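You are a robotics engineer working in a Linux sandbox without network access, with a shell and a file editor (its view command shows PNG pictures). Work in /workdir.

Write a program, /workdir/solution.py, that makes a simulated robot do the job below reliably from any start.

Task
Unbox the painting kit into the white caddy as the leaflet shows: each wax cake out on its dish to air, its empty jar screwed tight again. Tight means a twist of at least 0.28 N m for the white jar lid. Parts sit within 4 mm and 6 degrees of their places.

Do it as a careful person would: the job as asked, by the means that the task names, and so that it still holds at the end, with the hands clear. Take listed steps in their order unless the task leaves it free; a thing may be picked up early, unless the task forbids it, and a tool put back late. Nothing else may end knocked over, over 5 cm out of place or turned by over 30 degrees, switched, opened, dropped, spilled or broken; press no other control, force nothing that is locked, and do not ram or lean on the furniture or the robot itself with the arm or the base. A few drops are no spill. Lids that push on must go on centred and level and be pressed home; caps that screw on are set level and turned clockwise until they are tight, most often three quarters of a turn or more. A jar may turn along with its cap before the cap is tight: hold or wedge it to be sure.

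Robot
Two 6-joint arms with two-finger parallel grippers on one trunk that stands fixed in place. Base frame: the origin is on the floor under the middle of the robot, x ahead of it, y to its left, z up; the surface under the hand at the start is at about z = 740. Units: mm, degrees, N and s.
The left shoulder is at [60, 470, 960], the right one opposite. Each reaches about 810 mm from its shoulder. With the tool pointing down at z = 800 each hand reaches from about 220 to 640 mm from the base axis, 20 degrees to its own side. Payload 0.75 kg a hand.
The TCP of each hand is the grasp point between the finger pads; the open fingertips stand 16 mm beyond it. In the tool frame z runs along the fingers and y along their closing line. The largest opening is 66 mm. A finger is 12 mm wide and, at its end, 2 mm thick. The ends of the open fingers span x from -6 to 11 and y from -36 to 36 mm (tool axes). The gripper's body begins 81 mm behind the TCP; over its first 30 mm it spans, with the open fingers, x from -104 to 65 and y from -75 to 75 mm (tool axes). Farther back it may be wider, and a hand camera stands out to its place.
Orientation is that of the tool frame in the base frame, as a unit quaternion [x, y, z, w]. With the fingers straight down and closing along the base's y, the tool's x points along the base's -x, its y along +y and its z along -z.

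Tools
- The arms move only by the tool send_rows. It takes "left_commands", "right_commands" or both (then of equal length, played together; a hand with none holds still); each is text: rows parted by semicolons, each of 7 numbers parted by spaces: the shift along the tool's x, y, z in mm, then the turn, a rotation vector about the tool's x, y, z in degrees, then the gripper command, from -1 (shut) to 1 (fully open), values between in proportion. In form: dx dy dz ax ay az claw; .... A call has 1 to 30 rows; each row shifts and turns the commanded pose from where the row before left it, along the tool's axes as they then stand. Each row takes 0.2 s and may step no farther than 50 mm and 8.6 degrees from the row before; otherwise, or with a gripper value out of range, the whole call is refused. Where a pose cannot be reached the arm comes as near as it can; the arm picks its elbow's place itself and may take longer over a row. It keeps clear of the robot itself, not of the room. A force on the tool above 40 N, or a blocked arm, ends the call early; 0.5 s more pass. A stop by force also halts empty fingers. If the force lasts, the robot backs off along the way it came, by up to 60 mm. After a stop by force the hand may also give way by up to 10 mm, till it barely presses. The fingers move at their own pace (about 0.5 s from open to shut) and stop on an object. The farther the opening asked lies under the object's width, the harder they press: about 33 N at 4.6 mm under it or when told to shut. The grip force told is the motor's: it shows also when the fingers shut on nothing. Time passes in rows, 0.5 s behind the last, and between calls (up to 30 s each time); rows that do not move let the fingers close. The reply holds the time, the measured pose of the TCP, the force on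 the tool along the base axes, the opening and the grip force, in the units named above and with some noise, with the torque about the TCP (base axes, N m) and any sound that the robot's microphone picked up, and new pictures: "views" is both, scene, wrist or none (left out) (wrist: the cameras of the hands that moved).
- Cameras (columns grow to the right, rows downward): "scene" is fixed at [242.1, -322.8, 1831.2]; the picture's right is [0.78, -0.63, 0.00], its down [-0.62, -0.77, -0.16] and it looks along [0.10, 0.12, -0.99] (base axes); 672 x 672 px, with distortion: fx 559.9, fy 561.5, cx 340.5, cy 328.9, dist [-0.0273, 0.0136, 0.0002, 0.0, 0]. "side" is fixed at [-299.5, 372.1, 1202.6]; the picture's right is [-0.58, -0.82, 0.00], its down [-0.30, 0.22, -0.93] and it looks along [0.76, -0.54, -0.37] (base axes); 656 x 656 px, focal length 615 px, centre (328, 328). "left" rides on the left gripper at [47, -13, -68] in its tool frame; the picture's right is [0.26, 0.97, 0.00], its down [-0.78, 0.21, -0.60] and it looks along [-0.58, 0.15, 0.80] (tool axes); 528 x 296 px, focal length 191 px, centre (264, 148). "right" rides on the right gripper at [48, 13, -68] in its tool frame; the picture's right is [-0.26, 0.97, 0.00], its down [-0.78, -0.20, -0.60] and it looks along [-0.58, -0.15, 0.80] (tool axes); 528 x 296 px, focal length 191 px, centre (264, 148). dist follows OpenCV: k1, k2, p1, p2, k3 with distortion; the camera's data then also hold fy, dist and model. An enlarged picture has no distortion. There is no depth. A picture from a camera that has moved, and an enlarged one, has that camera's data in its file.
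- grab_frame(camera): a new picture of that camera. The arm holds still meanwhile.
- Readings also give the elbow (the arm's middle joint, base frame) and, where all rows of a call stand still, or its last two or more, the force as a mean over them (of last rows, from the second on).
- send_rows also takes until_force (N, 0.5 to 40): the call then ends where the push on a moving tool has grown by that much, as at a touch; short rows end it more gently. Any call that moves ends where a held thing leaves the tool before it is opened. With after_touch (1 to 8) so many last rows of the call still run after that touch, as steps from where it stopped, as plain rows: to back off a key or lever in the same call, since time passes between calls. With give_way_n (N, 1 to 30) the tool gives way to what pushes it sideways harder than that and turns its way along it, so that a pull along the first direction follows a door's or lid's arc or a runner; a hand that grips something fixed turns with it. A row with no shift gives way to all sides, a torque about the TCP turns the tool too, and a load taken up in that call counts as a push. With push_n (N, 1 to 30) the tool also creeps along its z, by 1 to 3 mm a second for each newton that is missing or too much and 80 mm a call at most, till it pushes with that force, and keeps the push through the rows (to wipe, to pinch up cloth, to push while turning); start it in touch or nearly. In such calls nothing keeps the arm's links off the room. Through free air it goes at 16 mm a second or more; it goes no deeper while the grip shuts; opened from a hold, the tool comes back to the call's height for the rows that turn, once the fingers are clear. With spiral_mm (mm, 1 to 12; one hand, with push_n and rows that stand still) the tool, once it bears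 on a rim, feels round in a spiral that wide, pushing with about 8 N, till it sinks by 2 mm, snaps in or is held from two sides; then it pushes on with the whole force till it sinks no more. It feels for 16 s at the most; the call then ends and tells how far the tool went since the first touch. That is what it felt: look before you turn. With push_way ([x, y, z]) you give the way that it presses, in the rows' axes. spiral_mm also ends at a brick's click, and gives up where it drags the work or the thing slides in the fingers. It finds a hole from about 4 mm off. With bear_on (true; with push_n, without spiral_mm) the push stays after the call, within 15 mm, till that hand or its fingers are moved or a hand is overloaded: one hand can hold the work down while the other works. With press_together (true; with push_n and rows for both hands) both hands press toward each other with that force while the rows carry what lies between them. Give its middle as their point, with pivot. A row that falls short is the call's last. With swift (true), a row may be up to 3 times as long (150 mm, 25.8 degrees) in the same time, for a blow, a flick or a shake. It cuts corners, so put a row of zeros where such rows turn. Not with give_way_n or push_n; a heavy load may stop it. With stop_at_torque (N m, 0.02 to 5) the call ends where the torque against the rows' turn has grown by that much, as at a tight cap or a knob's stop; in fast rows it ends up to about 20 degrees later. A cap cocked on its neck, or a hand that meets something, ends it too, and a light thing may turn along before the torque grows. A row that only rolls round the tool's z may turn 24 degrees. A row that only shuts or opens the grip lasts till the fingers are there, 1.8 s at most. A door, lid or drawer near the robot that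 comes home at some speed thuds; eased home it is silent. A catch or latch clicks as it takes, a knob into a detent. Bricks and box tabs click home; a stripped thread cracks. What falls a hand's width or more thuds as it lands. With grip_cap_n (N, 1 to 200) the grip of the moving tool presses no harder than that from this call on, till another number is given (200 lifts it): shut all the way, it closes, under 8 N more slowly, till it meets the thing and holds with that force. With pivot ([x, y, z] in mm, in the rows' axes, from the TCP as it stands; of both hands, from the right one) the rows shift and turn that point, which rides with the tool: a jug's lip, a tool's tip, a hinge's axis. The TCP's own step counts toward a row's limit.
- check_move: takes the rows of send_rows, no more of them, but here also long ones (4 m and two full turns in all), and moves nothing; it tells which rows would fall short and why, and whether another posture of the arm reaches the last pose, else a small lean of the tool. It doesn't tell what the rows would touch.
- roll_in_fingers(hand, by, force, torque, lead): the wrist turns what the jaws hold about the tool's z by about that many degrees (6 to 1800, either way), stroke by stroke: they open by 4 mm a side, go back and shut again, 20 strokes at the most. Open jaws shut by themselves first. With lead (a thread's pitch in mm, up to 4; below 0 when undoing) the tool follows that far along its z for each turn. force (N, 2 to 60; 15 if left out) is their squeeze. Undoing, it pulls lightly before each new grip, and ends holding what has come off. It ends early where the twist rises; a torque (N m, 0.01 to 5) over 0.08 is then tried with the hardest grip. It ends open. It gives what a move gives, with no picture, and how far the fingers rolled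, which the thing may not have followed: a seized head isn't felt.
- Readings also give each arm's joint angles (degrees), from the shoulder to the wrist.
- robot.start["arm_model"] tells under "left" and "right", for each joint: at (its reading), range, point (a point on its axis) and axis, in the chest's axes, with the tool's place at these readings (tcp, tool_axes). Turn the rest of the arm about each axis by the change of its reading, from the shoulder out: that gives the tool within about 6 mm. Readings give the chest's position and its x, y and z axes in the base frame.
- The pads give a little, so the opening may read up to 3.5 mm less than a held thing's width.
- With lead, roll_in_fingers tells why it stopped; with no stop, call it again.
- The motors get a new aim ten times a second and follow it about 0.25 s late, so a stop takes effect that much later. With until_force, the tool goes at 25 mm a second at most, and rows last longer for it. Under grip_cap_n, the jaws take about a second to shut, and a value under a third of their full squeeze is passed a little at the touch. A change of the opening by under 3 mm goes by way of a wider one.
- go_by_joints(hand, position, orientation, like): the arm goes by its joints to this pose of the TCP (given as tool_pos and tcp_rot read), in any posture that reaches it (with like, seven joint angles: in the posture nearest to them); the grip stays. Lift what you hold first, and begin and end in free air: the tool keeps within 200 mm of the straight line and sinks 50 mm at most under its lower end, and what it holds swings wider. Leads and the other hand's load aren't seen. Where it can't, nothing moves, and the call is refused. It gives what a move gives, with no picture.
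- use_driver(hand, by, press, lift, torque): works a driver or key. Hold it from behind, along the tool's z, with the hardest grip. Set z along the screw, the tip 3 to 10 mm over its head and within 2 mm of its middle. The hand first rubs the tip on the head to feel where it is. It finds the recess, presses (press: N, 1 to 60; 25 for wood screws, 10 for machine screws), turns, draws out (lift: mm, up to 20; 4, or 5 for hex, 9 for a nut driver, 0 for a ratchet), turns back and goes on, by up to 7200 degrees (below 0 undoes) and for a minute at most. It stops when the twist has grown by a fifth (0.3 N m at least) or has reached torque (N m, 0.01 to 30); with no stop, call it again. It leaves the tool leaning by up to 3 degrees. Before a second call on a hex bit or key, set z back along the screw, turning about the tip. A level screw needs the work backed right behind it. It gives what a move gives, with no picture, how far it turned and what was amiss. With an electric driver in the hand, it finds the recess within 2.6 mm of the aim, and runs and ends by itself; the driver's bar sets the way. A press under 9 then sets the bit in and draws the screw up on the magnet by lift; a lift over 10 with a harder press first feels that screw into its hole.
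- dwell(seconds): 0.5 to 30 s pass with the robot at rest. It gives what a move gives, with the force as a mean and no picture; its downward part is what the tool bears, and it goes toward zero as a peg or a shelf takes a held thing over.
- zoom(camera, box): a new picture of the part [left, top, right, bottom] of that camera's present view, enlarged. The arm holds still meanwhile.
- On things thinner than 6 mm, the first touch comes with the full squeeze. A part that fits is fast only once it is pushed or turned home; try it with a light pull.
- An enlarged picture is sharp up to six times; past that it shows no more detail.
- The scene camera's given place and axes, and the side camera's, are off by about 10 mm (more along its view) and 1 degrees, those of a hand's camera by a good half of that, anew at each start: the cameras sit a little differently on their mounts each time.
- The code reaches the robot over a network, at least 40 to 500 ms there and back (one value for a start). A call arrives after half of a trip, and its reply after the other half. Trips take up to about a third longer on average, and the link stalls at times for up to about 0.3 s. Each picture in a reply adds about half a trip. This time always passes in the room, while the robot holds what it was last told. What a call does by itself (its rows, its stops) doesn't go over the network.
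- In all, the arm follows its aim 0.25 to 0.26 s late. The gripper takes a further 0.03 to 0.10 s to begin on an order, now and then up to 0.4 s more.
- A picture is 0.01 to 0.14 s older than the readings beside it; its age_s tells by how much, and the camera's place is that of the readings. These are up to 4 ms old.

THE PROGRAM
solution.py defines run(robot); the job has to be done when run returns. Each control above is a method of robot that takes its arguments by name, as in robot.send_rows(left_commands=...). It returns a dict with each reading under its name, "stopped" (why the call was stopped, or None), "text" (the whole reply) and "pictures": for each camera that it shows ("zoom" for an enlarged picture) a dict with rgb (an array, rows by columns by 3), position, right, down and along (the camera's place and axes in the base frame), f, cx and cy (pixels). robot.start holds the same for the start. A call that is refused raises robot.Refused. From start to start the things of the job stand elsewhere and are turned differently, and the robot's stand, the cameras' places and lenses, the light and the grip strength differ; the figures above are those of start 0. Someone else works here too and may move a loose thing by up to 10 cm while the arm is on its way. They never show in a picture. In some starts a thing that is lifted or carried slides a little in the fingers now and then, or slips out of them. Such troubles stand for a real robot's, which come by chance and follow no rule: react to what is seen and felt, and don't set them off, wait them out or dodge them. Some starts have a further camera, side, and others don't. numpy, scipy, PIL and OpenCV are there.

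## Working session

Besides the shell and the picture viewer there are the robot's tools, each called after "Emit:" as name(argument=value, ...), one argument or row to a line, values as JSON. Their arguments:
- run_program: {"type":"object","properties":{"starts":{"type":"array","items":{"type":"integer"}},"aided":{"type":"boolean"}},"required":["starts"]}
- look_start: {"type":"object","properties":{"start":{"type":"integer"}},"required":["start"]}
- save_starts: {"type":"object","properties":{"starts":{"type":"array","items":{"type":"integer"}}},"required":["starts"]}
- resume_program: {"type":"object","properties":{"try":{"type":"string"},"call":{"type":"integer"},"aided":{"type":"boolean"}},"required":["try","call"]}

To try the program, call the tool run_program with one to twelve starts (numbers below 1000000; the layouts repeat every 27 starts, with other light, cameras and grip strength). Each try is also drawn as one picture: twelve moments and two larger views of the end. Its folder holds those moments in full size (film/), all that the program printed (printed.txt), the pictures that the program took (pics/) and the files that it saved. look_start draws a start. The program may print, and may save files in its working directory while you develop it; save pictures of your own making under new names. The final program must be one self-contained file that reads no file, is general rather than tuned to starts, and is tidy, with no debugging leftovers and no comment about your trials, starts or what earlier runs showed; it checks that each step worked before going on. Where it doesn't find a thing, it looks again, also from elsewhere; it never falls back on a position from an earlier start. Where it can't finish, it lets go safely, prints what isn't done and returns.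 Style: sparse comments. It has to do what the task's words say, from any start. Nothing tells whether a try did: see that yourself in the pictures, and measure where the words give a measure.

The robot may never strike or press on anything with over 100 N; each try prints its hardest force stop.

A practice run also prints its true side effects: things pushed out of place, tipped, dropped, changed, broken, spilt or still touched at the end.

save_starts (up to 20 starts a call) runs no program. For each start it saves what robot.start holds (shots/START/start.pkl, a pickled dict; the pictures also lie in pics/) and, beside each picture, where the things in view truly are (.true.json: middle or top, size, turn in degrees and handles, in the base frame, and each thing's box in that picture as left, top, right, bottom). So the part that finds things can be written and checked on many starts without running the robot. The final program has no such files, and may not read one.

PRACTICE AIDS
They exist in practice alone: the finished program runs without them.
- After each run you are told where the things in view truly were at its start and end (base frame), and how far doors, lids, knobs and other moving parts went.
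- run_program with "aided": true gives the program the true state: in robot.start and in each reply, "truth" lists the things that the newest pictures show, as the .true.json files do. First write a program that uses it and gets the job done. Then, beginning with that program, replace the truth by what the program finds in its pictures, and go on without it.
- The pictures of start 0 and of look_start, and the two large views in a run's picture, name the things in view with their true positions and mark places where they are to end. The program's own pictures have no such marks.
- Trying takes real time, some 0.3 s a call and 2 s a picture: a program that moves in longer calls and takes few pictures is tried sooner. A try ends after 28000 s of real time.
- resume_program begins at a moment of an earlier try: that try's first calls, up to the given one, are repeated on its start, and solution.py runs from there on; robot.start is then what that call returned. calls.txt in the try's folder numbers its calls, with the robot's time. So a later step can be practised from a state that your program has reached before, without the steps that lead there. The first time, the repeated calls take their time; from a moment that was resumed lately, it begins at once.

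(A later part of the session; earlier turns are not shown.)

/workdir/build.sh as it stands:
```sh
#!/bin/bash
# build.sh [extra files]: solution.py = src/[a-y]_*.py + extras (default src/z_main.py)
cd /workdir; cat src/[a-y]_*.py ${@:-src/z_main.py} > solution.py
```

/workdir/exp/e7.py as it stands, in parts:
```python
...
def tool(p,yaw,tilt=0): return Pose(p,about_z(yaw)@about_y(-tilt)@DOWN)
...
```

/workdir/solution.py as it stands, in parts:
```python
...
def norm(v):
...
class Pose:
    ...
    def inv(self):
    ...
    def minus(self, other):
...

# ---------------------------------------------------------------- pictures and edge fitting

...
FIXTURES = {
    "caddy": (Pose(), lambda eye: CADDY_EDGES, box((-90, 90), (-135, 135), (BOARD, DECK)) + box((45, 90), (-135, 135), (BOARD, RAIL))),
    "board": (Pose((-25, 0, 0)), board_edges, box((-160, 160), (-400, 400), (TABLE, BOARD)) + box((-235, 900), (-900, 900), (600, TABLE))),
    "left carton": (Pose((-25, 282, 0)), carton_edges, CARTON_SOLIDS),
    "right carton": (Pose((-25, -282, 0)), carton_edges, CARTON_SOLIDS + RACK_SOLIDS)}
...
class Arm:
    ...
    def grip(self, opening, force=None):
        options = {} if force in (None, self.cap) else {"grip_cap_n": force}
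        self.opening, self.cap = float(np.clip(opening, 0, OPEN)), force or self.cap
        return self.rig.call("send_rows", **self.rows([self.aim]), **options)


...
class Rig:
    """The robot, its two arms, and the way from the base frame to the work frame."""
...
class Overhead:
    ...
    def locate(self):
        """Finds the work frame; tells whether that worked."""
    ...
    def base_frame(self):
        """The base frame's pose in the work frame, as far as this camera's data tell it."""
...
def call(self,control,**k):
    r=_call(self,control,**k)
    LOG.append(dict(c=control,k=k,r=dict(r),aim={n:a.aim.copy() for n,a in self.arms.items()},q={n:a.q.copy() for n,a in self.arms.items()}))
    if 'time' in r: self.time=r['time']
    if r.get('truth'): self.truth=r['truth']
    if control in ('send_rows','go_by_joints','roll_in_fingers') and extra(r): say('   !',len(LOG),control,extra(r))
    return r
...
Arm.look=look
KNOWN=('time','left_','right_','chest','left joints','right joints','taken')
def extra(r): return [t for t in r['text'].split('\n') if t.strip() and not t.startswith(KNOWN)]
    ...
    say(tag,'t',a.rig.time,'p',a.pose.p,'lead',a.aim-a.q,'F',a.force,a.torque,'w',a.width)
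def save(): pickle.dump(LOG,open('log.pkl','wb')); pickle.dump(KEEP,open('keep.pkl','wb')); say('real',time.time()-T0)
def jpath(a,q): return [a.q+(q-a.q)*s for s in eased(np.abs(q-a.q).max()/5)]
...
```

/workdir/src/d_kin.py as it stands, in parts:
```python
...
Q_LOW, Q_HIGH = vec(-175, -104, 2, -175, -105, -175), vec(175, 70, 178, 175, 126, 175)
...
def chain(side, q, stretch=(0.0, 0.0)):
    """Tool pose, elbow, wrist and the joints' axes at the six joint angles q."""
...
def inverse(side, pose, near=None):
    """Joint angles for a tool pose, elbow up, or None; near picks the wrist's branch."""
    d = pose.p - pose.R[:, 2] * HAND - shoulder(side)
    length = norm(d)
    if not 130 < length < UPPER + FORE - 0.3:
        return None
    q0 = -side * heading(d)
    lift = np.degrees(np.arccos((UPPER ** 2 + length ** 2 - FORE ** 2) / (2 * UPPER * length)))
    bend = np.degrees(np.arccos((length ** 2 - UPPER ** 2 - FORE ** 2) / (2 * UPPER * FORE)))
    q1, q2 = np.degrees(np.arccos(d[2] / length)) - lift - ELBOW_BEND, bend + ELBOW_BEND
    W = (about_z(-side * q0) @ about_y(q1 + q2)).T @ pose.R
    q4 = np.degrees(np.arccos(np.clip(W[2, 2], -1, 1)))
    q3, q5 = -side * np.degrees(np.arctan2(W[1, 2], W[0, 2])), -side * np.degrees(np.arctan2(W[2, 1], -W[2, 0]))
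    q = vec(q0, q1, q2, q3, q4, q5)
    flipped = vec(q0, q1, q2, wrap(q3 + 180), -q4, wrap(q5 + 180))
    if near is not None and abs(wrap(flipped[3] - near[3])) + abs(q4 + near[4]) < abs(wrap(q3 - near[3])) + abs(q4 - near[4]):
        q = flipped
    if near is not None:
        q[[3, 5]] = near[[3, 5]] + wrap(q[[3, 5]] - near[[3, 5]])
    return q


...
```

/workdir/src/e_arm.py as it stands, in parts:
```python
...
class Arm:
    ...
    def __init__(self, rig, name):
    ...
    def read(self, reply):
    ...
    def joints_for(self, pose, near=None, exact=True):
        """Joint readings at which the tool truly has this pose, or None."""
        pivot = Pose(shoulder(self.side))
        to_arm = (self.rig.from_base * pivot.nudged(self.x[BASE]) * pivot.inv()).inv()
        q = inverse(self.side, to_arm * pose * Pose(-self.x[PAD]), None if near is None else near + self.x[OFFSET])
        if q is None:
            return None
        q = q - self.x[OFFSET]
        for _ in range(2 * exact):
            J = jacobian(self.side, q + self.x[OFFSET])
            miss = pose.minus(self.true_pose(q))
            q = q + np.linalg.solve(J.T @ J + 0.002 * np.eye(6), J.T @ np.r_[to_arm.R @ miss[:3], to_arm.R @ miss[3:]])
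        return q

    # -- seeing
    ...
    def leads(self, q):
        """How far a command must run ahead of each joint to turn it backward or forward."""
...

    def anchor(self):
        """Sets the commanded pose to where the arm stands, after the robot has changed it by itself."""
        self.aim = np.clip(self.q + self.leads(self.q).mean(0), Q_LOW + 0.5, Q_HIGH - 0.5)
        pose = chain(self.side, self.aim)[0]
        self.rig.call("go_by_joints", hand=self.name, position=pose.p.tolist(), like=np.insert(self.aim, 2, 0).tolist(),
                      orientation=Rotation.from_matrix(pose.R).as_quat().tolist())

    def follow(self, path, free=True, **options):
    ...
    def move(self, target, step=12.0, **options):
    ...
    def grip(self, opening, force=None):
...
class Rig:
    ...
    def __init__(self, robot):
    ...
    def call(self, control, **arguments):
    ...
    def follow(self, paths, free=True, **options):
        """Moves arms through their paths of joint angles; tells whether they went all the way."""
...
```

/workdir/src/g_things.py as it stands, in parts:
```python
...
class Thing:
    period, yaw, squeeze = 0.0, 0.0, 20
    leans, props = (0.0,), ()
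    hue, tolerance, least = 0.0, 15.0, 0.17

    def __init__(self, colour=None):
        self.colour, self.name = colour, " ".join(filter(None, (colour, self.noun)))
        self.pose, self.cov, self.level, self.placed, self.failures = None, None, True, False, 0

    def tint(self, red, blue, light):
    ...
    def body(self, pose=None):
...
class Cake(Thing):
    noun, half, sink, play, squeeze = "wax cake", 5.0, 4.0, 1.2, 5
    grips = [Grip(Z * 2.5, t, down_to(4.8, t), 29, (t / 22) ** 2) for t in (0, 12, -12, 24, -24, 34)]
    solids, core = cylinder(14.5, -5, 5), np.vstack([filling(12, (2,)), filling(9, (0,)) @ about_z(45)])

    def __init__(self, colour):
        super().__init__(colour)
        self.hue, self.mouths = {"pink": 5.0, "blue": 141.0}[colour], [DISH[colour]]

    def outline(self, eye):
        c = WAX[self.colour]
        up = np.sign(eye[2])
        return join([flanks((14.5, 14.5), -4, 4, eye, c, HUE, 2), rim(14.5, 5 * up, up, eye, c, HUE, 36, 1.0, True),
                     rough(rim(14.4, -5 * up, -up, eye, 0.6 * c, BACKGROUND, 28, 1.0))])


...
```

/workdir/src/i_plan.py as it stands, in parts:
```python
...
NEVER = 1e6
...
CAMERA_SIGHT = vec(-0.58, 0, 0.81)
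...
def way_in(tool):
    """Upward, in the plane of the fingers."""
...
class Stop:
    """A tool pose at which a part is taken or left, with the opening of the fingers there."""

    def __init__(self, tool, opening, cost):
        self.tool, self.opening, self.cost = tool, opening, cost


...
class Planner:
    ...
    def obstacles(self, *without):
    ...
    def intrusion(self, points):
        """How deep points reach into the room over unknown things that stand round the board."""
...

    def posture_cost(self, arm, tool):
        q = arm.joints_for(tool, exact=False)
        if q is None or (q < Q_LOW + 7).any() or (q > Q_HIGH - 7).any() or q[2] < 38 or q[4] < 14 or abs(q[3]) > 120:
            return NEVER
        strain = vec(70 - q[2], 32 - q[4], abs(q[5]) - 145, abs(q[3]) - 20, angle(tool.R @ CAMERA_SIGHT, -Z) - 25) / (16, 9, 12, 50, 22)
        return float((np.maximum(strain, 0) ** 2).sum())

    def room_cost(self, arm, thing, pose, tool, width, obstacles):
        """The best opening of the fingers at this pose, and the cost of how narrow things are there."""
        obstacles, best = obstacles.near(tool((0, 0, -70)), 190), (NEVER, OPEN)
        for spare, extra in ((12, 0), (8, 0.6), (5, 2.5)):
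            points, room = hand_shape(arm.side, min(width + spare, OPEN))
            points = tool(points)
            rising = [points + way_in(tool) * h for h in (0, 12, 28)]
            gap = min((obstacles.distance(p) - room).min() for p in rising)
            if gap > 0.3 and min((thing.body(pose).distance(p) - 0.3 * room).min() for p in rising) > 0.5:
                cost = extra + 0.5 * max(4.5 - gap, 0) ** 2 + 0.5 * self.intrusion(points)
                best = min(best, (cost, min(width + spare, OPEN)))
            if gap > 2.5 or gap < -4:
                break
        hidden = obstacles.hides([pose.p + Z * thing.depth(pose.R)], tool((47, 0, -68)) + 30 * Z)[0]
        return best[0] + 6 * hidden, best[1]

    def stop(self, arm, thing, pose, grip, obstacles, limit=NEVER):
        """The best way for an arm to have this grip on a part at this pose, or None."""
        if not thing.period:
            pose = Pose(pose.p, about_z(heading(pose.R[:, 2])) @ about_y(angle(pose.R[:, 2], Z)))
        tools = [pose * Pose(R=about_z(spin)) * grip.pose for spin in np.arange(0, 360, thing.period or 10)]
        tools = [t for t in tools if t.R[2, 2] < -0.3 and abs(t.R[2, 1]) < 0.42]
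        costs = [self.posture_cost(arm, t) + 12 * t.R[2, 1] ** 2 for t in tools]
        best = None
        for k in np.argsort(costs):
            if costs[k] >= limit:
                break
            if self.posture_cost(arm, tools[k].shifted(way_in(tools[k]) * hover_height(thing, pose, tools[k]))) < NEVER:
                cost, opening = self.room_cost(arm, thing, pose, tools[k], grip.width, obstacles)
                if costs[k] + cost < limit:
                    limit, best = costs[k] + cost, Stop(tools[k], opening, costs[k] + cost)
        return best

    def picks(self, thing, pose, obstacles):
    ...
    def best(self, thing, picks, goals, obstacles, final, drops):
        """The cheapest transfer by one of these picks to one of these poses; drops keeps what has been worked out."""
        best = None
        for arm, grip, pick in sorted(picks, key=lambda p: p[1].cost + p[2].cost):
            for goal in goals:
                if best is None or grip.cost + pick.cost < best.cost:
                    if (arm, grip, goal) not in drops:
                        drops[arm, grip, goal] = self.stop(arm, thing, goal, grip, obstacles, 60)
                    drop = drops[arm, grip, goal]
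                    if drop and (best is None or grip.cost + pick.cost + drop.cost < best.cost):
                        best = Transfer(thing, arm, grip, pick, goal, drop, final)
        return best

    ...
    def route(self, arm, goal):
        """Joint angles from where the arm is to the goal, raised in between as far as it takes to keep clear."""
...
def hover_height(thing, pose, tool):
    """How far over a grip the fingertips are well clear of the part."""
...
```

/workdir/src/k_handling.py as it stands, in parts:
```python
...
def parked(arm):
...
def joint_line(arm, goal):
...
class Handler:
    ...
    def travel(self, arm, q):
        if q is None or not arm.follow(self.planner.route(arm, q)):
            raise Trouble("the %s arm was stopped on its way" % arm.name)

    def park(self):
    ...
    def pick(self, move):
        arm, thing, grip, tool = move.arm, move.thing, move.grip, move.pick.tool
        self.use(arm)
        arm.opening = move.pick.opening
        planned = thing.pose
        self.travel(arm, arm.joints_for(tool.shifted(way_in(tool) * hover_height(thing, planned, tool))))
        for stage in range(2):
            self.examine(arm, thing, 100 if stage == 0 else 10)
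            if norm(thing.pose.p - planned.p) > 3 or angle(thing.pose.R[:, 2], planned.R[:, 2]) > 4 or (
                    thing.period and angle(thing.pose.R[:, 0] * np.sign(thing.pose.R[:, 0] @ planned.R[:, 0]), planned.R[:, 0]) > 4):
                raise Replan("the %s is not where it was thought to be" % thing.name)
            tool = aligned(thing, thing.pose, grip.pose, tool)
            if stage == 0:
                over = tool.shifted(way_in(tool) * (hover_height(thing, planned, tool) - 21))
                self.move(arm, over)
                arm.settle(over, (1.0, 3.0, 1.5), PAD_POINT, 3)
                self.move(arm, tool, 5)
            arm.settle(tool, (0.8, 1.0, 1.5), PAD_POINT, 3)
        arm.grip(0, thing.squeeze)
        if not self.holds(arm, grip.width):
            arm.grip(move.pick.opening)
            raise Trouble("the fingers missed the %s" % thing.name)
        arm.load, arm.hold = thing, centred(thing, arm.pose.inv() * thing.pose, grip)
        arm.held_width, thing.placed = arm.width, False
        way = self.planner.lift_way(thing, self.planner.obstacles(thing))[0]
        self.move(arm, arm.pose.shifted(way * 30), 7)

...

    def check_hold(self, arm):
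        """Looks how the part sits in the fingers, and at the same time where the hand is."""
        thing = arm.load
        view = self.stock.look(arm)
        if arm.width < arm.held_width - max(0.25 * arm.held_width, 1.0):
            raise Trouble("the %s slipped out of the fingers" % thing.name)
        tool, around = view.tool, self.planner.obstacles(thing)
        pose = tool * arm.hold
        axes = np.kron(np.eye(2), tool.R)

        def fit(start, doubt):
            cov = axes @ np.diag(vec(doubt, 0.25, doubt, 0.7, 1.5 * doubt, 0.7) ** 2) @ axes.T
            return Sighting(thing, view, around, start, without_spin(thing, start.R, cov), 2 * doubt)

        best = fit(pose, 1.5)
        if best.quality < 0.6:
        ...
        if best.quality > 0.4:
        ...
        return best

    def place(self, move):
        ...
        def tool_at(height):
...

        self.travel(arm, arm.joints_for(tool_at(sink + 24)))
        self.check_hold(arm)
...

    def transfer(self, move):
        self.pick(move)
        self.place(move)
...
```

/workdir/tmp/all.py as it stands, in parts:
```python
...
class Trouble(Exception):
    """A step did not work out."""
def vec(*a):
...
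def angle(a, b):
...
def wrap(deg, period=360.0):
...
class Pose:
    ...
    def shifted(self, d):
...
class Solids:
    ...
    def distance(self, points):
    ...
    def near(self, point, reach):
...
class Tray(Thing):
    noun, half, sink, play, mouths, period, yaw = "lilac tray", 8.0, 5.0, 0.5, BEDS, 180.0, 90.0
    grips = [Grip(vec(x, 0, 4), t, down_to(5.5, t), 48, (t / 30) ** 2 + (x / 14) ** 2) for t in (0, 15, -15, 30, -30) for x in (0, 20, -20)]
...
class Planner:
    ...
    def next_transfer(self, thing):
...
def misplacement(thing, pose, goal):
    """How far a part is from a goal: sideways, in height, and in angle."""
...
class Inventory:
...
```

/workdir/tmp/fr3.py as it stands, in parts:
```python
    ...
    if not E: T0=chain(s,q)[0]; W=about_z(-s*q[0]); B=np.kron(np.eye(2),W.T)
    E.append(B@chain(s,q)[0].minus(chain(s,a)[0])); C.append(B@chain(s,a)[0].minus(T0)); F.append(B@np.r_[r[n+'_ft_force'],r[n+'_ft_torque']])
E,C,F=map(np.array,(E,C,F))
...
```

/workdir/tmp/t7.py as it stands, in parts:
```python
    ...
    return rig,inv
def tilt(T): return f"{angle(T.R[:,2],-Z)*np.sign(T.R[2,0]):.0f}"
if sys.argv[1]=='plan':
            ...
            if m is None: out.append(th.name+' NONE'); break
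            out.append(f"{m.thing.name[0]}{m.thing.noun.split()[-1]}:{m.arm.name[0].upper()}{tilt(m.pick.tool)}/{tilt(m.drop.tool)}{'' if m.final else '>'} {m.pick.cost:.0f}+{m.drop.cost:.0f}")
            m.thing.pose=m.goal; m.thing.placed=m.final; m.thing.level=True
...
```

```bash
cd /workdir; python3 - <<'EOF'
import re
def sub(f,a,b,n=1):
    s=open(f).read(); assert s.count(a)>=1,(f,a); open(f,'w').write(s.replace(a,b) if n==0 else s.replace(a,b,n))
sub('src/d_kin.py','''    if near is not None and abs(wrap(flipped[3] - near[3])) + abs(q4 + near[4]) < abs(wrap(q3 - near[3])) + abs(q4 - near[4]):
        q = flipped
    if near is not None:
        q[[3, 5]] = near[[3, 5]] + wrap(q[[3, 5]] - near[[3, 5]])
    return q
''','''    if near is None:
        return flipped if abs(q3) > 105 else q
    q = flipped if near[4] < 0 else q
    q[[3, 5]] = near[[3, 5]] + wrap(q[[3, 5]] - near[[3, 5]])
    return q
''')
sub('src/e_arm.py','''    def anchor(self):
        """Sets the commanded pose to where the arm stands, after the robot has changed it by itself."""
        self.aim = np.clip(self.q + self.leads(self.q).mean(0), Q_LOW + 0.5, Q_HIGH - 0.5)
        pose = chain(self.side, self.aim)[0]
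        self.rig.call("go_by_joints", hand=self.name, position=pose.p.tolist(), like=np.insert(self.aim, 2, 0).tolist(),
                      orientation=Rotation.from_matrix(pose.R).as_quat().tolist())
''','''    def jump(self, q):
        """Goes to joint angles in one call; unlike rows, this may pass a straight wrist."""
        self.aim = np.clip(q + self.leads(q).mean(0), Q_LOW + 0.5, Q_HIGH - 0.5)
        pose = chain(self.side, self.aim)[0]
        return not self.rig.call("go_by_joints", hand=self.name, position=pose.p.tolist(), like=np.insert(self.aim, 2, 0).tolist(),
                                 orientation=Rotation.from_matrix(pose.R).as_quat().tolist())["stopped"]

    def anchor(self):
        """Sets the commanded pose to where the arm stands, after the robot has changed it by itself."""
        self.jump(self.q)
''')
sub('src/i_plan.py','''    def __init__(self, tool, opening, cost):
        self.tool, self.opening, self.cost = tool, opening, cost
''','''    def __init__(self, tool, q, opening, cost):
        self.tool, self.q, self.opening, self.cost = tool, q, opening, cost
''')
sub('src/i_plan.py','''    def posture_cost(self, arm, tool):
        q = arm.joints_for(tool, exact=False)
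        if q is None or (q < Q_LOW + 7).any() or (q > Q_HIGH - 7).any() or q[2] < 38 or q[4] < 14 or abs(q[3]) > 120:
            return NEVER
        strain = vec(70 - q[2], 32 - q[4], abs(q[5]) - 145, abs(q[3]) - 20, angle(tool.R @ CAMERA_SIGHT, -Z) - 25) / (16, 9, 12, 50, 22)
        return float((np.maximum(strain, 0) ** 2).sum())
''','''    def posture_cost(self, q, tool):
        if q is None or (q < Q_LOW + 7).any() or (q > Q_HIGH - 7).any() or q[2] < 38 or abs(q[4]) < 14 or abs(q[3]) > 120:
            return NEVER
        sight = angle(tool.R @ CAMERA_SIGHT, -Z)
        strain = vec(70 - q[2], 32 - abs(q[4]), abs(q[5]) - 145, abs(q[3]) - 20, sight - 25) / (16, 9, 12, 50, 22)
        return float((np.maximum(strain, 0) ** 2).sum()) + (q[4] < 0)
''')
sub('src/i_plan.py','''            rising = [points + way_in(tool) * h for h in (0, 12, 28)]
            gap = min((obstacles.distance(p) - room).min() for p in rising)
            if gap > 0.3 and min((thing.body(pose).distance(p) - 0.3 * room).min() for p in rising) > 0.5:
                cost = extra + 0.5 * max(4.5 - gap, 0) ** 2 + 0.5 * self.intrusion(points)
''','''            rising = [points + way_in(tool) * h for h in (0, 3, 12, 28)]
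            gaps = [(obstacles.distance(p) - room).min() for p in rising]
            gap = min(gaps)
            if gap > 0.3 and min((thing.body(pose).distance(p) - 0.3 * room).min() for p in rising[::2]) > 0.5:
                cost = extra + 0.5 * max(5 - min(gaps[1:]), 0) ** 2 + 0.5 * self.intrusion(points)
''')
sub('src/i_plan.py','''        costs = [self.posture_cost(arm, t) + 12 * t.R[2, 1] ** 2 for t in tools]
        best = None
        for k in np.argsort(costs):
            if costs[k] >= limit:
                break
            if self.posture_cost(arm, tools[k].shifted(way_in(tools[k]) * hover_height(thing, pose, tools[k]))) < NEVER:
                cost, opening = self.room_cost(arm, thing, pose, tools[k], grip.width, obstacles)
                if costs[k] + cost < limit:
                    limit, best = costs[k] + cost, Stop(tools[k], opening, costs[k] + cost)
        return best
''','''        joints = [arm.joints_for(t, exact=False) for t in tools]
        costs = [self.posture_cost(q, t) + 12 * t.R[2, 1] ** 2 for q, t in zip(joints, tools)]
        best = None
        for k in np.argsort(costs):
            if costs[k] >= limit:
                break
            over = tools[k].shifted(way_in(tools[k]) * max(hover_height(thing, pose, tools[k]), thing.sink + 24))
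            if self.posture_cost(arm.joints_for(over, joints[k], False), over) < NEVER:
                cost, opening = self.room_cost(arm, thing, pose, tools[k], grip.width, obstacles)
                if costs[k] + cost < limit:
                    limit, best = costs[k] + cost, Stop(tools[k], joints[k], opening, costs[k] + cost)
        return best
''')
sub('src/i_plan.py','drops[arm, grip, goal] = self.stop(arm, thing, goal, grip, obstacles, 60)','drops[arm, grip, goal] = self.stop(arm, thing, goal.shifted(Z * thing.fall * final), grip, obstacles, 60)')
sub('src/g_things.py','period, yaw, squeeze = 0.0, 0.0, 20','period, yaw, squeeze, fall = 0.0, 0.0, 20, 0.3')
sub('src/g_things.py','noun, half, sink, play, squeeze = "wax cake", 5.0, 4.0, 1.2, 5','noun, half, sink, play, squeeze, fall = "wax cake", 5.0, 4.0, 1.2, 5, 2.4')
sub('src/k_handling.py','''        if q is None or not arm.follow(self.planner.route(arm, q)):
            raise Trouble("the %s arm was stopped on its way" % arm.name)
''','''        if q is None:
            raise Trouble("the %s arm cannot reach that far" % arm.name)
        path = self.planner.route(arm, q)
        straight = [k for k, p in enumerate(path[:-1]) if abs(p[4]) < 9]
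        first, last = (straight[0], straight[-1] + 1) if straight else (len(path), len(path))
        legs = ((arm.follow, path[:first]), (lambda rest: arm.jump(rest[0]), path[last:]), (arm.follow, path[last + 1:]))
        if not all(go(leg) for go, leg in legs if leg):
            raise Trouble("the %s arm was stopped on its way" % arm.name)
''')
sub('src/k_handling.py','arm.joints_for(tool.shifted(way_in(tool) * hover_height(thing, planned, tool))))','arm.joints_for(tool.shifted(way_in(tool) * hover_height(thing, planned, tool)), move.pick.q))')
sub('src/k_handling.py','self.travel(arm, arm.joints_for(tool_at(sink + 24)))','self.travel(arm, arm.joints_for(tool_at(sink + 24), move.drop.q))')
EOF
(python3 tmp/t7.py plan runs/011_start27 runs/011_start28 runs/012_start{29,30,31,32,34} > tmp/o1.txt 2>&1 &) ; python3 tmp/t7.py plan runs/012_start{35,36,37,39,42,43,45} > tmp/o2.txt 2>&1; sleep 20; cat tmp/o1.txt tmp/o2.txt
```

```text
start27 [ 470. -155.] 11s pcake:L34/34 0+2 | bcake:R24/24 1+0 | jjar:L24/24 0+0 | jjar:L11/12> 0+0 | jjar:R12/12 0+0 | ltray:R25/25 5+0 | ltray:L-15/-15> 1+2 | ltray:R0/0 0+0 | ptube:R24/24 0+1 | btube:R12/12 0+0 | ppen:R-24/68 4+2 | bpen:R-29/68 5+2 | ttweezers:R-45/45 7+1
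start28 [420. -55.] 7s pcake:L12/12 0+0 | bcake:L24/24 0+1 | jjar:L12/12 0+0 | jjar:L32/48 0+1 | ltray:L0/0 0+2 | ltray:L15/15> 0+0 | ltray:R0/0 0+0 | ptube:L36/36 0+0 | btube:R12/12 0+0 | ppen:R-24/68 3+1 | bpen:R-29/68 5+1 | ttweezers:R-38/52 7+1
start29 [420. -55.] 7s pcake:L12/12 0+0 | jjar:L12/12 0+0 | jjar:L48/48 0+1 | ltray:L-0/0 0+2 | ltray:L15/15> 0+0 | ltray:R0/0 0+0 | ptube:R36/36 0+1 | btube:R12/12 0+0 | ppen:R-24/68 3+1 | bpen:R-29/68 5+1 | ttweezers:R-38/52 7+1
start30 [420. -55.] 8s pcake:L12/12 0+0 | bcake:L24/24 0+1 | jjar:L12/12 0+0 | jjar:L47/-36 0+7 | ltray:L0/0 0+2 | ltray:L15/15> 0+0 | ltray:R0/0 0+0 | ptube:R36/36 0+1 | btube:R-1/12 0+0 | ppen:R-24/68 3+1 | bpen:R-29/68 5+1 | ttweezers:R-38/52 7+1
start31 [ 470. -105.] 11s pink wax cake NONE | bcake:R34/34 1+0 | jjar:R12/12 0+0 | jjar:L7/24 0+0 | ltray:L-25/-25 3+5 | ltray:L22/15> 1+0 | ltray:R0/0 0+0 | ptube:R36/36 0+0 | btube:R26/12 0+0 | ppen:R-24/68 3+2 | bpen:R-29/68 5+1 | ttweezers:R-45/45 7+1
start32 [470. -55.] 6s pcake:L12/12 0+1 | bcake:L34/34 0+1 | jjar:R12/12 0+0 | jjar:L12/12 0+0 | ltray:L25/25 0+2 | ltray:L15/15> 3+0 | ltray:R0/0 0+0 | ptube:R48/48 0+1 | blue tube NONE | ppen:R-24/68 3+2 | bpen:R-29/68 4+2 | ttweezers:R-45/45 8+0
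start34 [470. -55.] 8s pcake:L12/12 0+1 | bcake:L34/34 0+1 | jjar:L12/12 0+0 | jjar:L48/48 0+3 | ltray:L25/25 0+2 | ltray:L15/15> 0+0 | ltray:R0/0 0+0 | ptube:R48/48 0+1 | btube:R-30/60 8+1 | ppen:R-24/68 3+2 | bpen:R-29/68 4+2 | ttweezers:R-45/45 8+0
start35 [420. -55.] 7s pcake:L12/12 0+0 | bcake:L24/24 0+1 | jjar:L12/12 0+0 | jjar:L33/48 0+1 | ltray:L0/0 0+2 | ltray:L16/15> 0+0 | ltray:R0/0 0+0 | ptube:L42/36 1+0 | btube:R12/12 0+0 | ppen:R-24/68 3+1 | bpen:R-29/68 5+1 | ttweezers:R-38/52 7+1
start36 [420. -55.] 8s pcake:L12/12 0+0 | bcake:L-24/-24 3+3 | jjar:L10/24 0+0 | jjar:L47/-36 0+7 | ltray:L0/0 0+2 | ltray:L14/15> 0+0 | ltray:R0/0 0+0 | ptube:R36/36 0+1 | btube:R12/12 0+0 | ppen:R-24/68 3+1 | bpen:R-29/68 5+1 | ttweezers:R-38/52 7+1
start37 [420. -55.] 7s pcake:L12/12 0+0 | bcake:L24/24 0+1 | jjar:R12/12 0+0 | jjar:L6/24 0+0 | ltray:L0/0 0+2 | ltray:L-14/-15> 2+1 | ltray:R0/0 0+0 | ptube:R36/36 0+1 | btube:R12/12 0+0 | ppen:R-24/68 3+1 | bpen:R-29/68 5+1 | ttweezers:R-38/52 7+1
start39 [ 520. -105.] 10s pcake:L34/34 0+1 | bcake:L12/12> 0+0 | bcake:R12/12 0+0 | jjar:L-25/58 3+1 | jjar:L38/58> 1+1 | jjar:R12/12 0+0 | ltray:L-15/-15> 3+1 | ltray:R0/0 0+0 | ltray:L15/15> 1+0 | ltray:R25/25 0+0 | ptube:R48/48 0+1 | btube:R24/24 0+0 | ppen:R-24/68 3+2 | bpen:R-29/68 5+2 | ttweezers:R-45/45 8+0
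start42 [420. -55.] 7s pcake:L12/12 0+0 | bcake:L24/24 0+1 | jjar:L12/12 0+0 | jar NONE | ltray:L0/0 0+2 | ltray:L15/15> 0+0 | ltray:R0/0 0+0 | ptube:R36/36 0+1 | blue tube NONE | ppen:R-24/68 3+1 | bpen:R-29/68 5+1 | ttweezers:R-38/52 7+1
start43 [420. -55.] 7s pcake:L12/12 0+0 | bcake:L24/24 0+1 | jjar:L12/12 0+0 | jjar:L36/36 0+2 | ltray:L0/0 0+2 | ltray:L-23/-30> 4+3 | ltray:R0/0 0+0 | ptube:R36/36 0+1 | blue tube NONE | ppen:R-24/68 3+1 | bpen:R-29/68 5+1 | ttweezers:R-38/52 7+1
start45 [ 470. -105.] 10s pcake:L24/24 1+1 | bcake:R34/34 1+0 | jjar:R12/12 0+0 | jjar:R12/12 0+0 | ltray:L25/25 0+3 | ltray:L-0/0> 1+1 | ltray:R0/0 0+0 | ptube:R36/36 0+0 | btube:R12/12 0+0 | ppen:R-24/68 3+2 | bpen:R-29/68 5+1 | ttweezers:R-45/45 7+1
```

```bash
cd /workdir; cat > src/m_job.py <<'EOF'


# ---------------------------------------------------------------- the job

class Job:
    def __init__(self, robot):
        self.rig = Rig(robot)
        self.stock = Inventory(self.rig)
        self.hands = Handler(self.rig, self.stock)

    def begin(self):
        arms = self.rig.arms.values()
        for arm in arms:
            arm.anchor()
        if not self.rig.follow({arm: joint_line(arm, parked(arm)) for arm in arms}):
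            raise Trouble("the arms could not clear the view")
        if not any(self.stock.overhead.locate() for _ in range(3)):
            raise Trouble("the caddy is not to be seen")
        self.stock.survey()
        self.rig.from_base = self.stock.overhead.base_frame()

    def survey(self):
        self.hands.park()
        self.stock.survey()

    def put_away(self, thing):
        for _ in range(12):
            if thing.placed or thing.failures > 4:
                break
            try:
                if thing.pose is None:
                    raise Trouble("the %s is not to be seen" % thing.name)
                move = self.stock.planner.next_transfer(thing)
                if move is None:
                    raise Trouble("there is no way to take the %s to its place" % thing.name)
                self.hands.transfer(move)
            except Replan as trouble:
                self.hands.report(trouble)
            except Trouble as trouble:
                self.hands.report(trouble)
                thing.failures += 1
                self.hands.back_off()
                self.survey()
        return thing.placed
EOF
python3 - <<'EOF'
def sub(f,a,b,n=1):
    s=open(f).read(); assert s.count(a)>=1,(f,a); open(f,'w').write(s.replace(a,b) if n==0 else s.replace(a,b,n))
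sub('/workdir/src/k_handling.py','''    def transfer(self, move):
''','''    def report(self, trouble):
        print("Trying again:", trouble)

    def back_off(self):
        arm = self.active
        if arm is not None and arm.load is not None:
            raise SystemExit("still holding")
        if arm is not None:
            arm.move(arm.pose.shifted(way_in(arm.pose) * 30))

    def transfer(self, move):
''')
EOF
cat > exp/dbg.py <<'EOF'

import pickle, time, traceback
np.set_printoptions(suppress=True,linewidth=200,precision=2)
LOG=[]; KEEP={}; OUT=open('out.txt','w'); T0=time.time(); G={}
def say(*a): print(*a,file=OUT,flush=True)
_call=Rig.call
def call(self,control,**k):
    r=_call(self,control,**k)
    LOG.append(dict(c=control,k=k,r=dict(r),aim={n:a.aim.copy() for n,a in self.arms.items()},q={n:a.q.copy() for n,a in self.arms.items()},pose={n:(a.pose.p,a.pose.R) for n,a in self.arms.items()}))
    if control=='zoom' and k['camera']=='scene': LOG[-1]['r'].pop('pictures')
    if 'time' in r: self.time=r['time']
    if r.get('truth'): self.truth=r['truth']
    if control in ('send_rows','go_by_joints','roll_in_fingers') and extra(r): say('   !',len(LOG),control,extra(r))
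    return r
Rig.call=call; Rig.time=0; Rig.truth=None
KNOWN=('time','left_','right_','chest','left joints','right joints','taken')
def extra(r): return [t for t in r['text'].split('\n') if t.strip() and not t.startswith(KNOWN)]
def st(a,tag):
    say(tag,'t',a.rig.time,'p',a.pose.p,'lead',a.aim-a.q,'F',a.force,a.torque,'w',a.width)
def save():
    pickle.dump(LOG,open('log.pkl','wb')); pickle.dump(KEEP,open('keep.pkl','wb')); say('real',time.time()-T0)
def hook(cls,name):
    def deco(f):
        old=getattr(cls,name)
        setattr(cls,name,lambda self,*a,**k: f(old,self,*a,**k))
    return deco
def true_of(rig,thing,pose):
    if not rig.truth or 'C' not in G: return None
    key={'jar':'wax jar','lilac tray':'tray','wax cake':'cake'}.get(thing.noun,thing.noun)
    c=[t for t in rig.truth if key in t['name'] and 'lid' not in t['name'] and (not thing.colour or thing.colour in t['name'])]
    if not c: return None
    t=min(c,key=lambda t:norm(np.array(t['centre'])-G['C']-pose.p))
    return np.array(t['centre'])-G['C']+pose.R[:,2]*1.5*(thing.noun=='jar'),t['tilt'],t['yaw']
def vs(rig,thing,pose):
    t=true_of(rig,thing,pose); s=f"{pose.p} tilt {angle(pose.R[:,2],Z):.1f}"
    return s if t is None else s+f" err {pose.p-t[0]} true tilt {t[1]} yaw {t[2]}"
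def pp(p): return p and (p.p,p.R)
@hook(Arm,'look')
def _(old,self,*a,**k):
    b=self.pose; v=old(self,*a,**k); LOG[-1].update(cam=pp(v.pose),tool=pp(v.tool),width=self.width,fixed=v.fixed,gain=self.gain,arm=self.name)
    if 'job' in G: LOG[-1].update(things=[(pp(t.pose),t.level) for t in G['job'].stock.things],site={n:pp(p) for n,p in self.rig.site.poses.items()},hold=pp(self.hold),load=self.load and G['job'].stock.things.index(self.load))
    say('  look',len(LOG),self.name,'' if v.fixed else 'NOT FIXED',self.pose.minus(b),'F',self.force); return v
@hook(Arm,'settle')
def _(old,self,target,*a,**k):
    n=len(LOG); m=target.minus(self.pose); e=old(self,target,*a,**k); say('  settle',m[:3],'->',target.minus(self.pose),round(e,1),'in',len(LOG)-n,'F',self.force); return e
@hook(Arm,'grip')
def _(old,self,*a,**k):
    r=old(self,*a,**k); say('  grip',len(LOG),a,self.width,r[self.name+'_grip_force'],'F',self.force); return r
@hook(Inventory,'survey')
def _(old,self):
    m=self.overhead.mosaic
    def mosaic(*a,**k):
        v=m(*a,**k); G['v']=v; return v
    self.overhead.mosaic=mosaic; old(self); del self.overhead.mosaic; v=G['v']
    n=len([k for k in KEEP if k.startswith('survey')])
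    KEEP[f'survey{n}']=dict(img=cv2.imencode('.jpg',np.clip(v.img,0,255).astype(np.uint8),[1,97])[1],hidden=np.packbits(v.hidden>0),f=v.f,c=v.c,pose=pp(v.pose),things=[(pp(t.pose),t.level) for t in self.things],foreign=self.planner.foreign,truth=self.rig.truth,call=len(LOG))
    if 'C' not in G:
        c=self.overhead.base_frame().inv().p; G['C']=np.round((c-[20,-5,0])/50)*50*[1,1,0]+[20,-5,0]
    say('SURVEY',len(LOG),'t',self.rig.time,'C',G['C'],[(n,p.p) for n,p in self.rig.site.poses.items() if p is not FIXTURES[n][0]])
    for t in self.things: say('    ',t.name,t.pose and vs(self.rig,t,t.pose),'placed'*t.placed)
@hook(Inventory,'seek')
def _(old,self,thing,view,reach):
    s=old(self,thing,view,reach); LOG[-1].setdefault('sights',[]).append((self.things.index(thing),pp(s.pose)))
    say('  seek',thing.name,f'q {s.quality:.2f} shown {s.shown:.2f} tint {s.tint:.2f}',vs(self.rig,thing,s.pose),'' if s.level else 'LEANS'); return s
@hook(Handler,'check_hold')
def _(old,self,arm):
    h=arm.hold; s=old(self,arm); LOG[-1].setdefault('sights',[]).append((self.stock.things.index(arm.load),pp(s.pose)))
    say('  hold',f'q {s.quality:.2f} shown {s.shown:.2f}','d',arm.hold.minus(h),'w',arm.width,vs(self.rig,arm.load,arm.pose*arm.hold)); return s
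def ttilt(T): return f"{angle(T.R[:,2],-Z)*np.sign(T.R[2,0]):.0f}"
@hook(Handler,'transfer')
def _(old,self,m):
    say('TRANSFER',len(LOG),'t',self.rig.time,'real',int(time.time()-T0),m.thing.name,m.arm.name,ttilt(m.pick.tool),ttilt(m.drop.tool),m.thing.pose.p,'->',m.goal.p,'final'*m.final,f'{m.pick.cost:.0f}+{m.drop.cost:.0f}','q',m.pick.q.round(),m.drop.q.round())
    old(self,m); say('  =>','placed' if m.thing.placed else 'down',misplacement(m.thing,m.thing.pose,m.goal))
@hook(Handler,'lower')
def _(old,self,arm,tool_at,*a):
    n=len(LOG); r=old(self,arm,tool_at,*a)
    for e in LOG[n:]: say('    lower',(Pose(*e['pose'][arm.name]).p-tool_at(0).p),e['r'][arm.name+'_ft_force'])
    return r
@hook(Handler,'report')
def _(old,self,t): say('TROUBLE',len(LOG),type(t).__name__,t)
@hook(Job,'__init__')
def _(old,self,robot): old(self,robot); G['job']=self
def guarded(f):
    def run(robot):
        try: f(robot)
        except BaseException: say(traceback.format_exc()); print('CRASH',traceback.format_exc()[-200:])
        finally: save()
    return run
EOF
cat > exp/e8.py <<'EOF'
@guarded
def run(robot):
    job=Job(robot); job.begin()
    for th in job.stock.things: job.put_away(th)
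    job.survey()
EOF
./build.sh exp/dbg.py exp/e8.py; python3 -c "import ast;ast.parse(open('solution.py').read())"
```

```text
(no output)
```

Emit:
run_program(
  starts=[27,33],
  aided=true,
)

```text
start 27: the program ran to its end; ended at 375 s after 202 calls; force stops 0; side effects: none; picture: runs/013_start27/film.png
truly, at the start (base frame, mm): wax jar middle [391.0, 209.0, 767.0], turned -45.0 degrees; pink wax cake middle [365.0, 175.0, 758.0], turned -90.0 degrees; lilac sorting tray middle [423.0, 80.0, 761.0], turned -116.0 degrees; pink placing pen middle [427.0, -382.0, 778.0], turned 90.0 degrees; pink drill tube middle [551.0, -584.0, 767.0], turned 128.0 degrees; wax jar middle [339.0, 264.0, 754.0], turned -142.0 degrees; blue wax cake middle [365.0, 79.0, 758.0], turned -90.0 degrees; lilac sorting tray middle [521.0, 135.0, 761.0], turned -79.0 degrees; blue placing pen middle [427.0, -492.0, 778.0], turned 90.0 degrees; blue drill tube middle [478.0, -346.0, 780.0], turned 7.0 degrees; guarded tweezers middle [427.0, -437.0, 774.0], turned 90.0 degrees; white jar lid middle [391.0, 209.0, 778.0], turned -45.0 degrees; white jar lid middle [339.0, 264.0, 765.0], turned -142.0 degrees; purple kit carton middle [445.0, 127.0, 759.0], turned -90.0 degrees; unboxing project board middle [445.0, -155.0, 744.0], turned -90.0 degrees; white desk caddy middle [470.0, -155.0, 775.0], turned -90.0 degrees
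truly, at the end (base frame, mm): wax jar middle [409.0, -49.0, 771.0], turned 145.0 degrees; pink wax cake middle [410.0, -118.0, 766.0], turned 145.0 degrees; lilac sorting tray middle [469.0, -217.0, 768.0], turned -90.0 degrees; pink placing pen middle [427.0, -382.0, 778.0], turned 90.0 degrees; pink drill tube middle [551.0, -584.0, 767.0], turned 128.0 degrees; wax jar middle [410.0, -260.0, 771.0], turned -103.0 degrees; blue wax cake middle [411.0, -190.0, 766.0], turned 66.0 degrees; lilac sorting tray middle [521.0, 135.0, 761.0], turned -79.0 degrees; blue placing pen middle [427.0, -492.0, 778.0], turned 90.0 degrees; blue drill tube middle [478.0, -346.0, 780.0], turned 7.0 degrees; guarded tweezers middle [427.0, -437.0, 774.0], turned 90.0 degrees; white jar lid middle [409.0, -49.0, 782.0], turned 145.0 degrees; white jar lid middle [410.0, -260.0, 782.0], turned -103.0 degrees
CRASH self.rig,t,t.pose),'placed'*t.placed)
                                                                             ~~~~~~~~^~~~~~~~~
TypeError: can't multiply sequence by non-int of type 'numpy.bool'

start 33: the program ran to its end; ended at 466 s after 306 calls; force stops 0; side effects: drill tube blue is still touched; picture: runs/013_start33/film.png
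truly, at the start (base frame, mm): wax jar middle [359.0, 73.0, 763.0], turned -63.0 degrees; pink wax cake middle [415.0, 275.0, 758.0], turned -90.0 degrees; lilac sorting tray middle [492.0, 177.0, 761.0], turned -97.0 degrees; pink placing pen middle [477.0, -283.0, 778.0], turned 90.0 degrees; pink drill tube middle [388.0, -307.0, 780.0], turned 90.0 degrees; wax jar middle [533.0, 268.0, 767.0], turned 37.0 degrees; blue wax cake middle [415.0, 179.0, 758.0], turned -90.0 degrees; lilac sorting tray middle [585.0, 185.0, 761.0], turned -178.0 degrees; blue placing pen middle [477.0, -393.0, 778.0], turned 90.0 degrees; blue drill tube middle [686.0, -368.0, 767.0], turned 170.0 degrees; guarded tweezers middle [477.0, -337.0, 774.0], turned 90.0 degrees; white jar lid middle [359.0, 73.0, 774.0], turned -63.0 degrees; white jar lid middle [533.0, 268.0, 778.0], turned 37.0 degrees; purple kit carton middle [495.0, 227.0, 759.0], turned -90.0 degrees; unboxing project board middle [495.0, -55.0, 744.0], turned -90.0 degrees; white desk caddy middle [520.0, -55.0, 775.0], turned -90.0 degrees
truly, at the end (base frame, mm): wax jar middle [460.0, -160.0, 771.0], turned -5.0 degrees; pink wax cake middle [459.0, -19.0, 766.0], turned 144.0 degrees; lilac sorting tray middle [518.0, 7.0, 768.0], turned -90.0 degrees; pink placing pen middle [477.0, -283.0, 778.0], turned 90.0 degrees; pink drill tube middle [586.0, 50.0, 803.0], turned -106.0 degrees; wax jar middle [458.0, 50.0, 771.0], turned -116.0 degrees; blue wax cake middle [458.0, -92.0, 766.0], turned -2.0 degrees; lilac sorting tray middle [520.0, -116.0, 768.0], turned 90.0 degrees; blue placing pen middle [477.0, -393.0, 778.0], turned 90.0 degrees; blue drill tube middle [585.0, -160.0, 827.0], turned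 -169.0 degrees; guarded tweezers middle [477.0, -337.0, 774.0], turned 90.0 degrees; white jar lid middle [460.0, -160.0, 782.0], turned -5.0 degrees; white jar lid middle [458.0, 50.0, 782.0], turned -116.0 degrees; white desk caddy middle [520.0, -55.0, 775.0], turned -90.0 degrees; unboxing project board middle [495.0, -55.0, 744.0], turned -90.0 degrees; upturned carton top middle [495.0, -337.0, 763.0], turned -90.0 degrees
CRASH  "solution.py", line 1955, in put_away
    self.hands.back_off()
    ~~~~~~~~~~~~~~~~~~~^^
  File "solution.py", line 1896, in back_off
    raise SystemExit("still holding")
SystemExit: still holding
```

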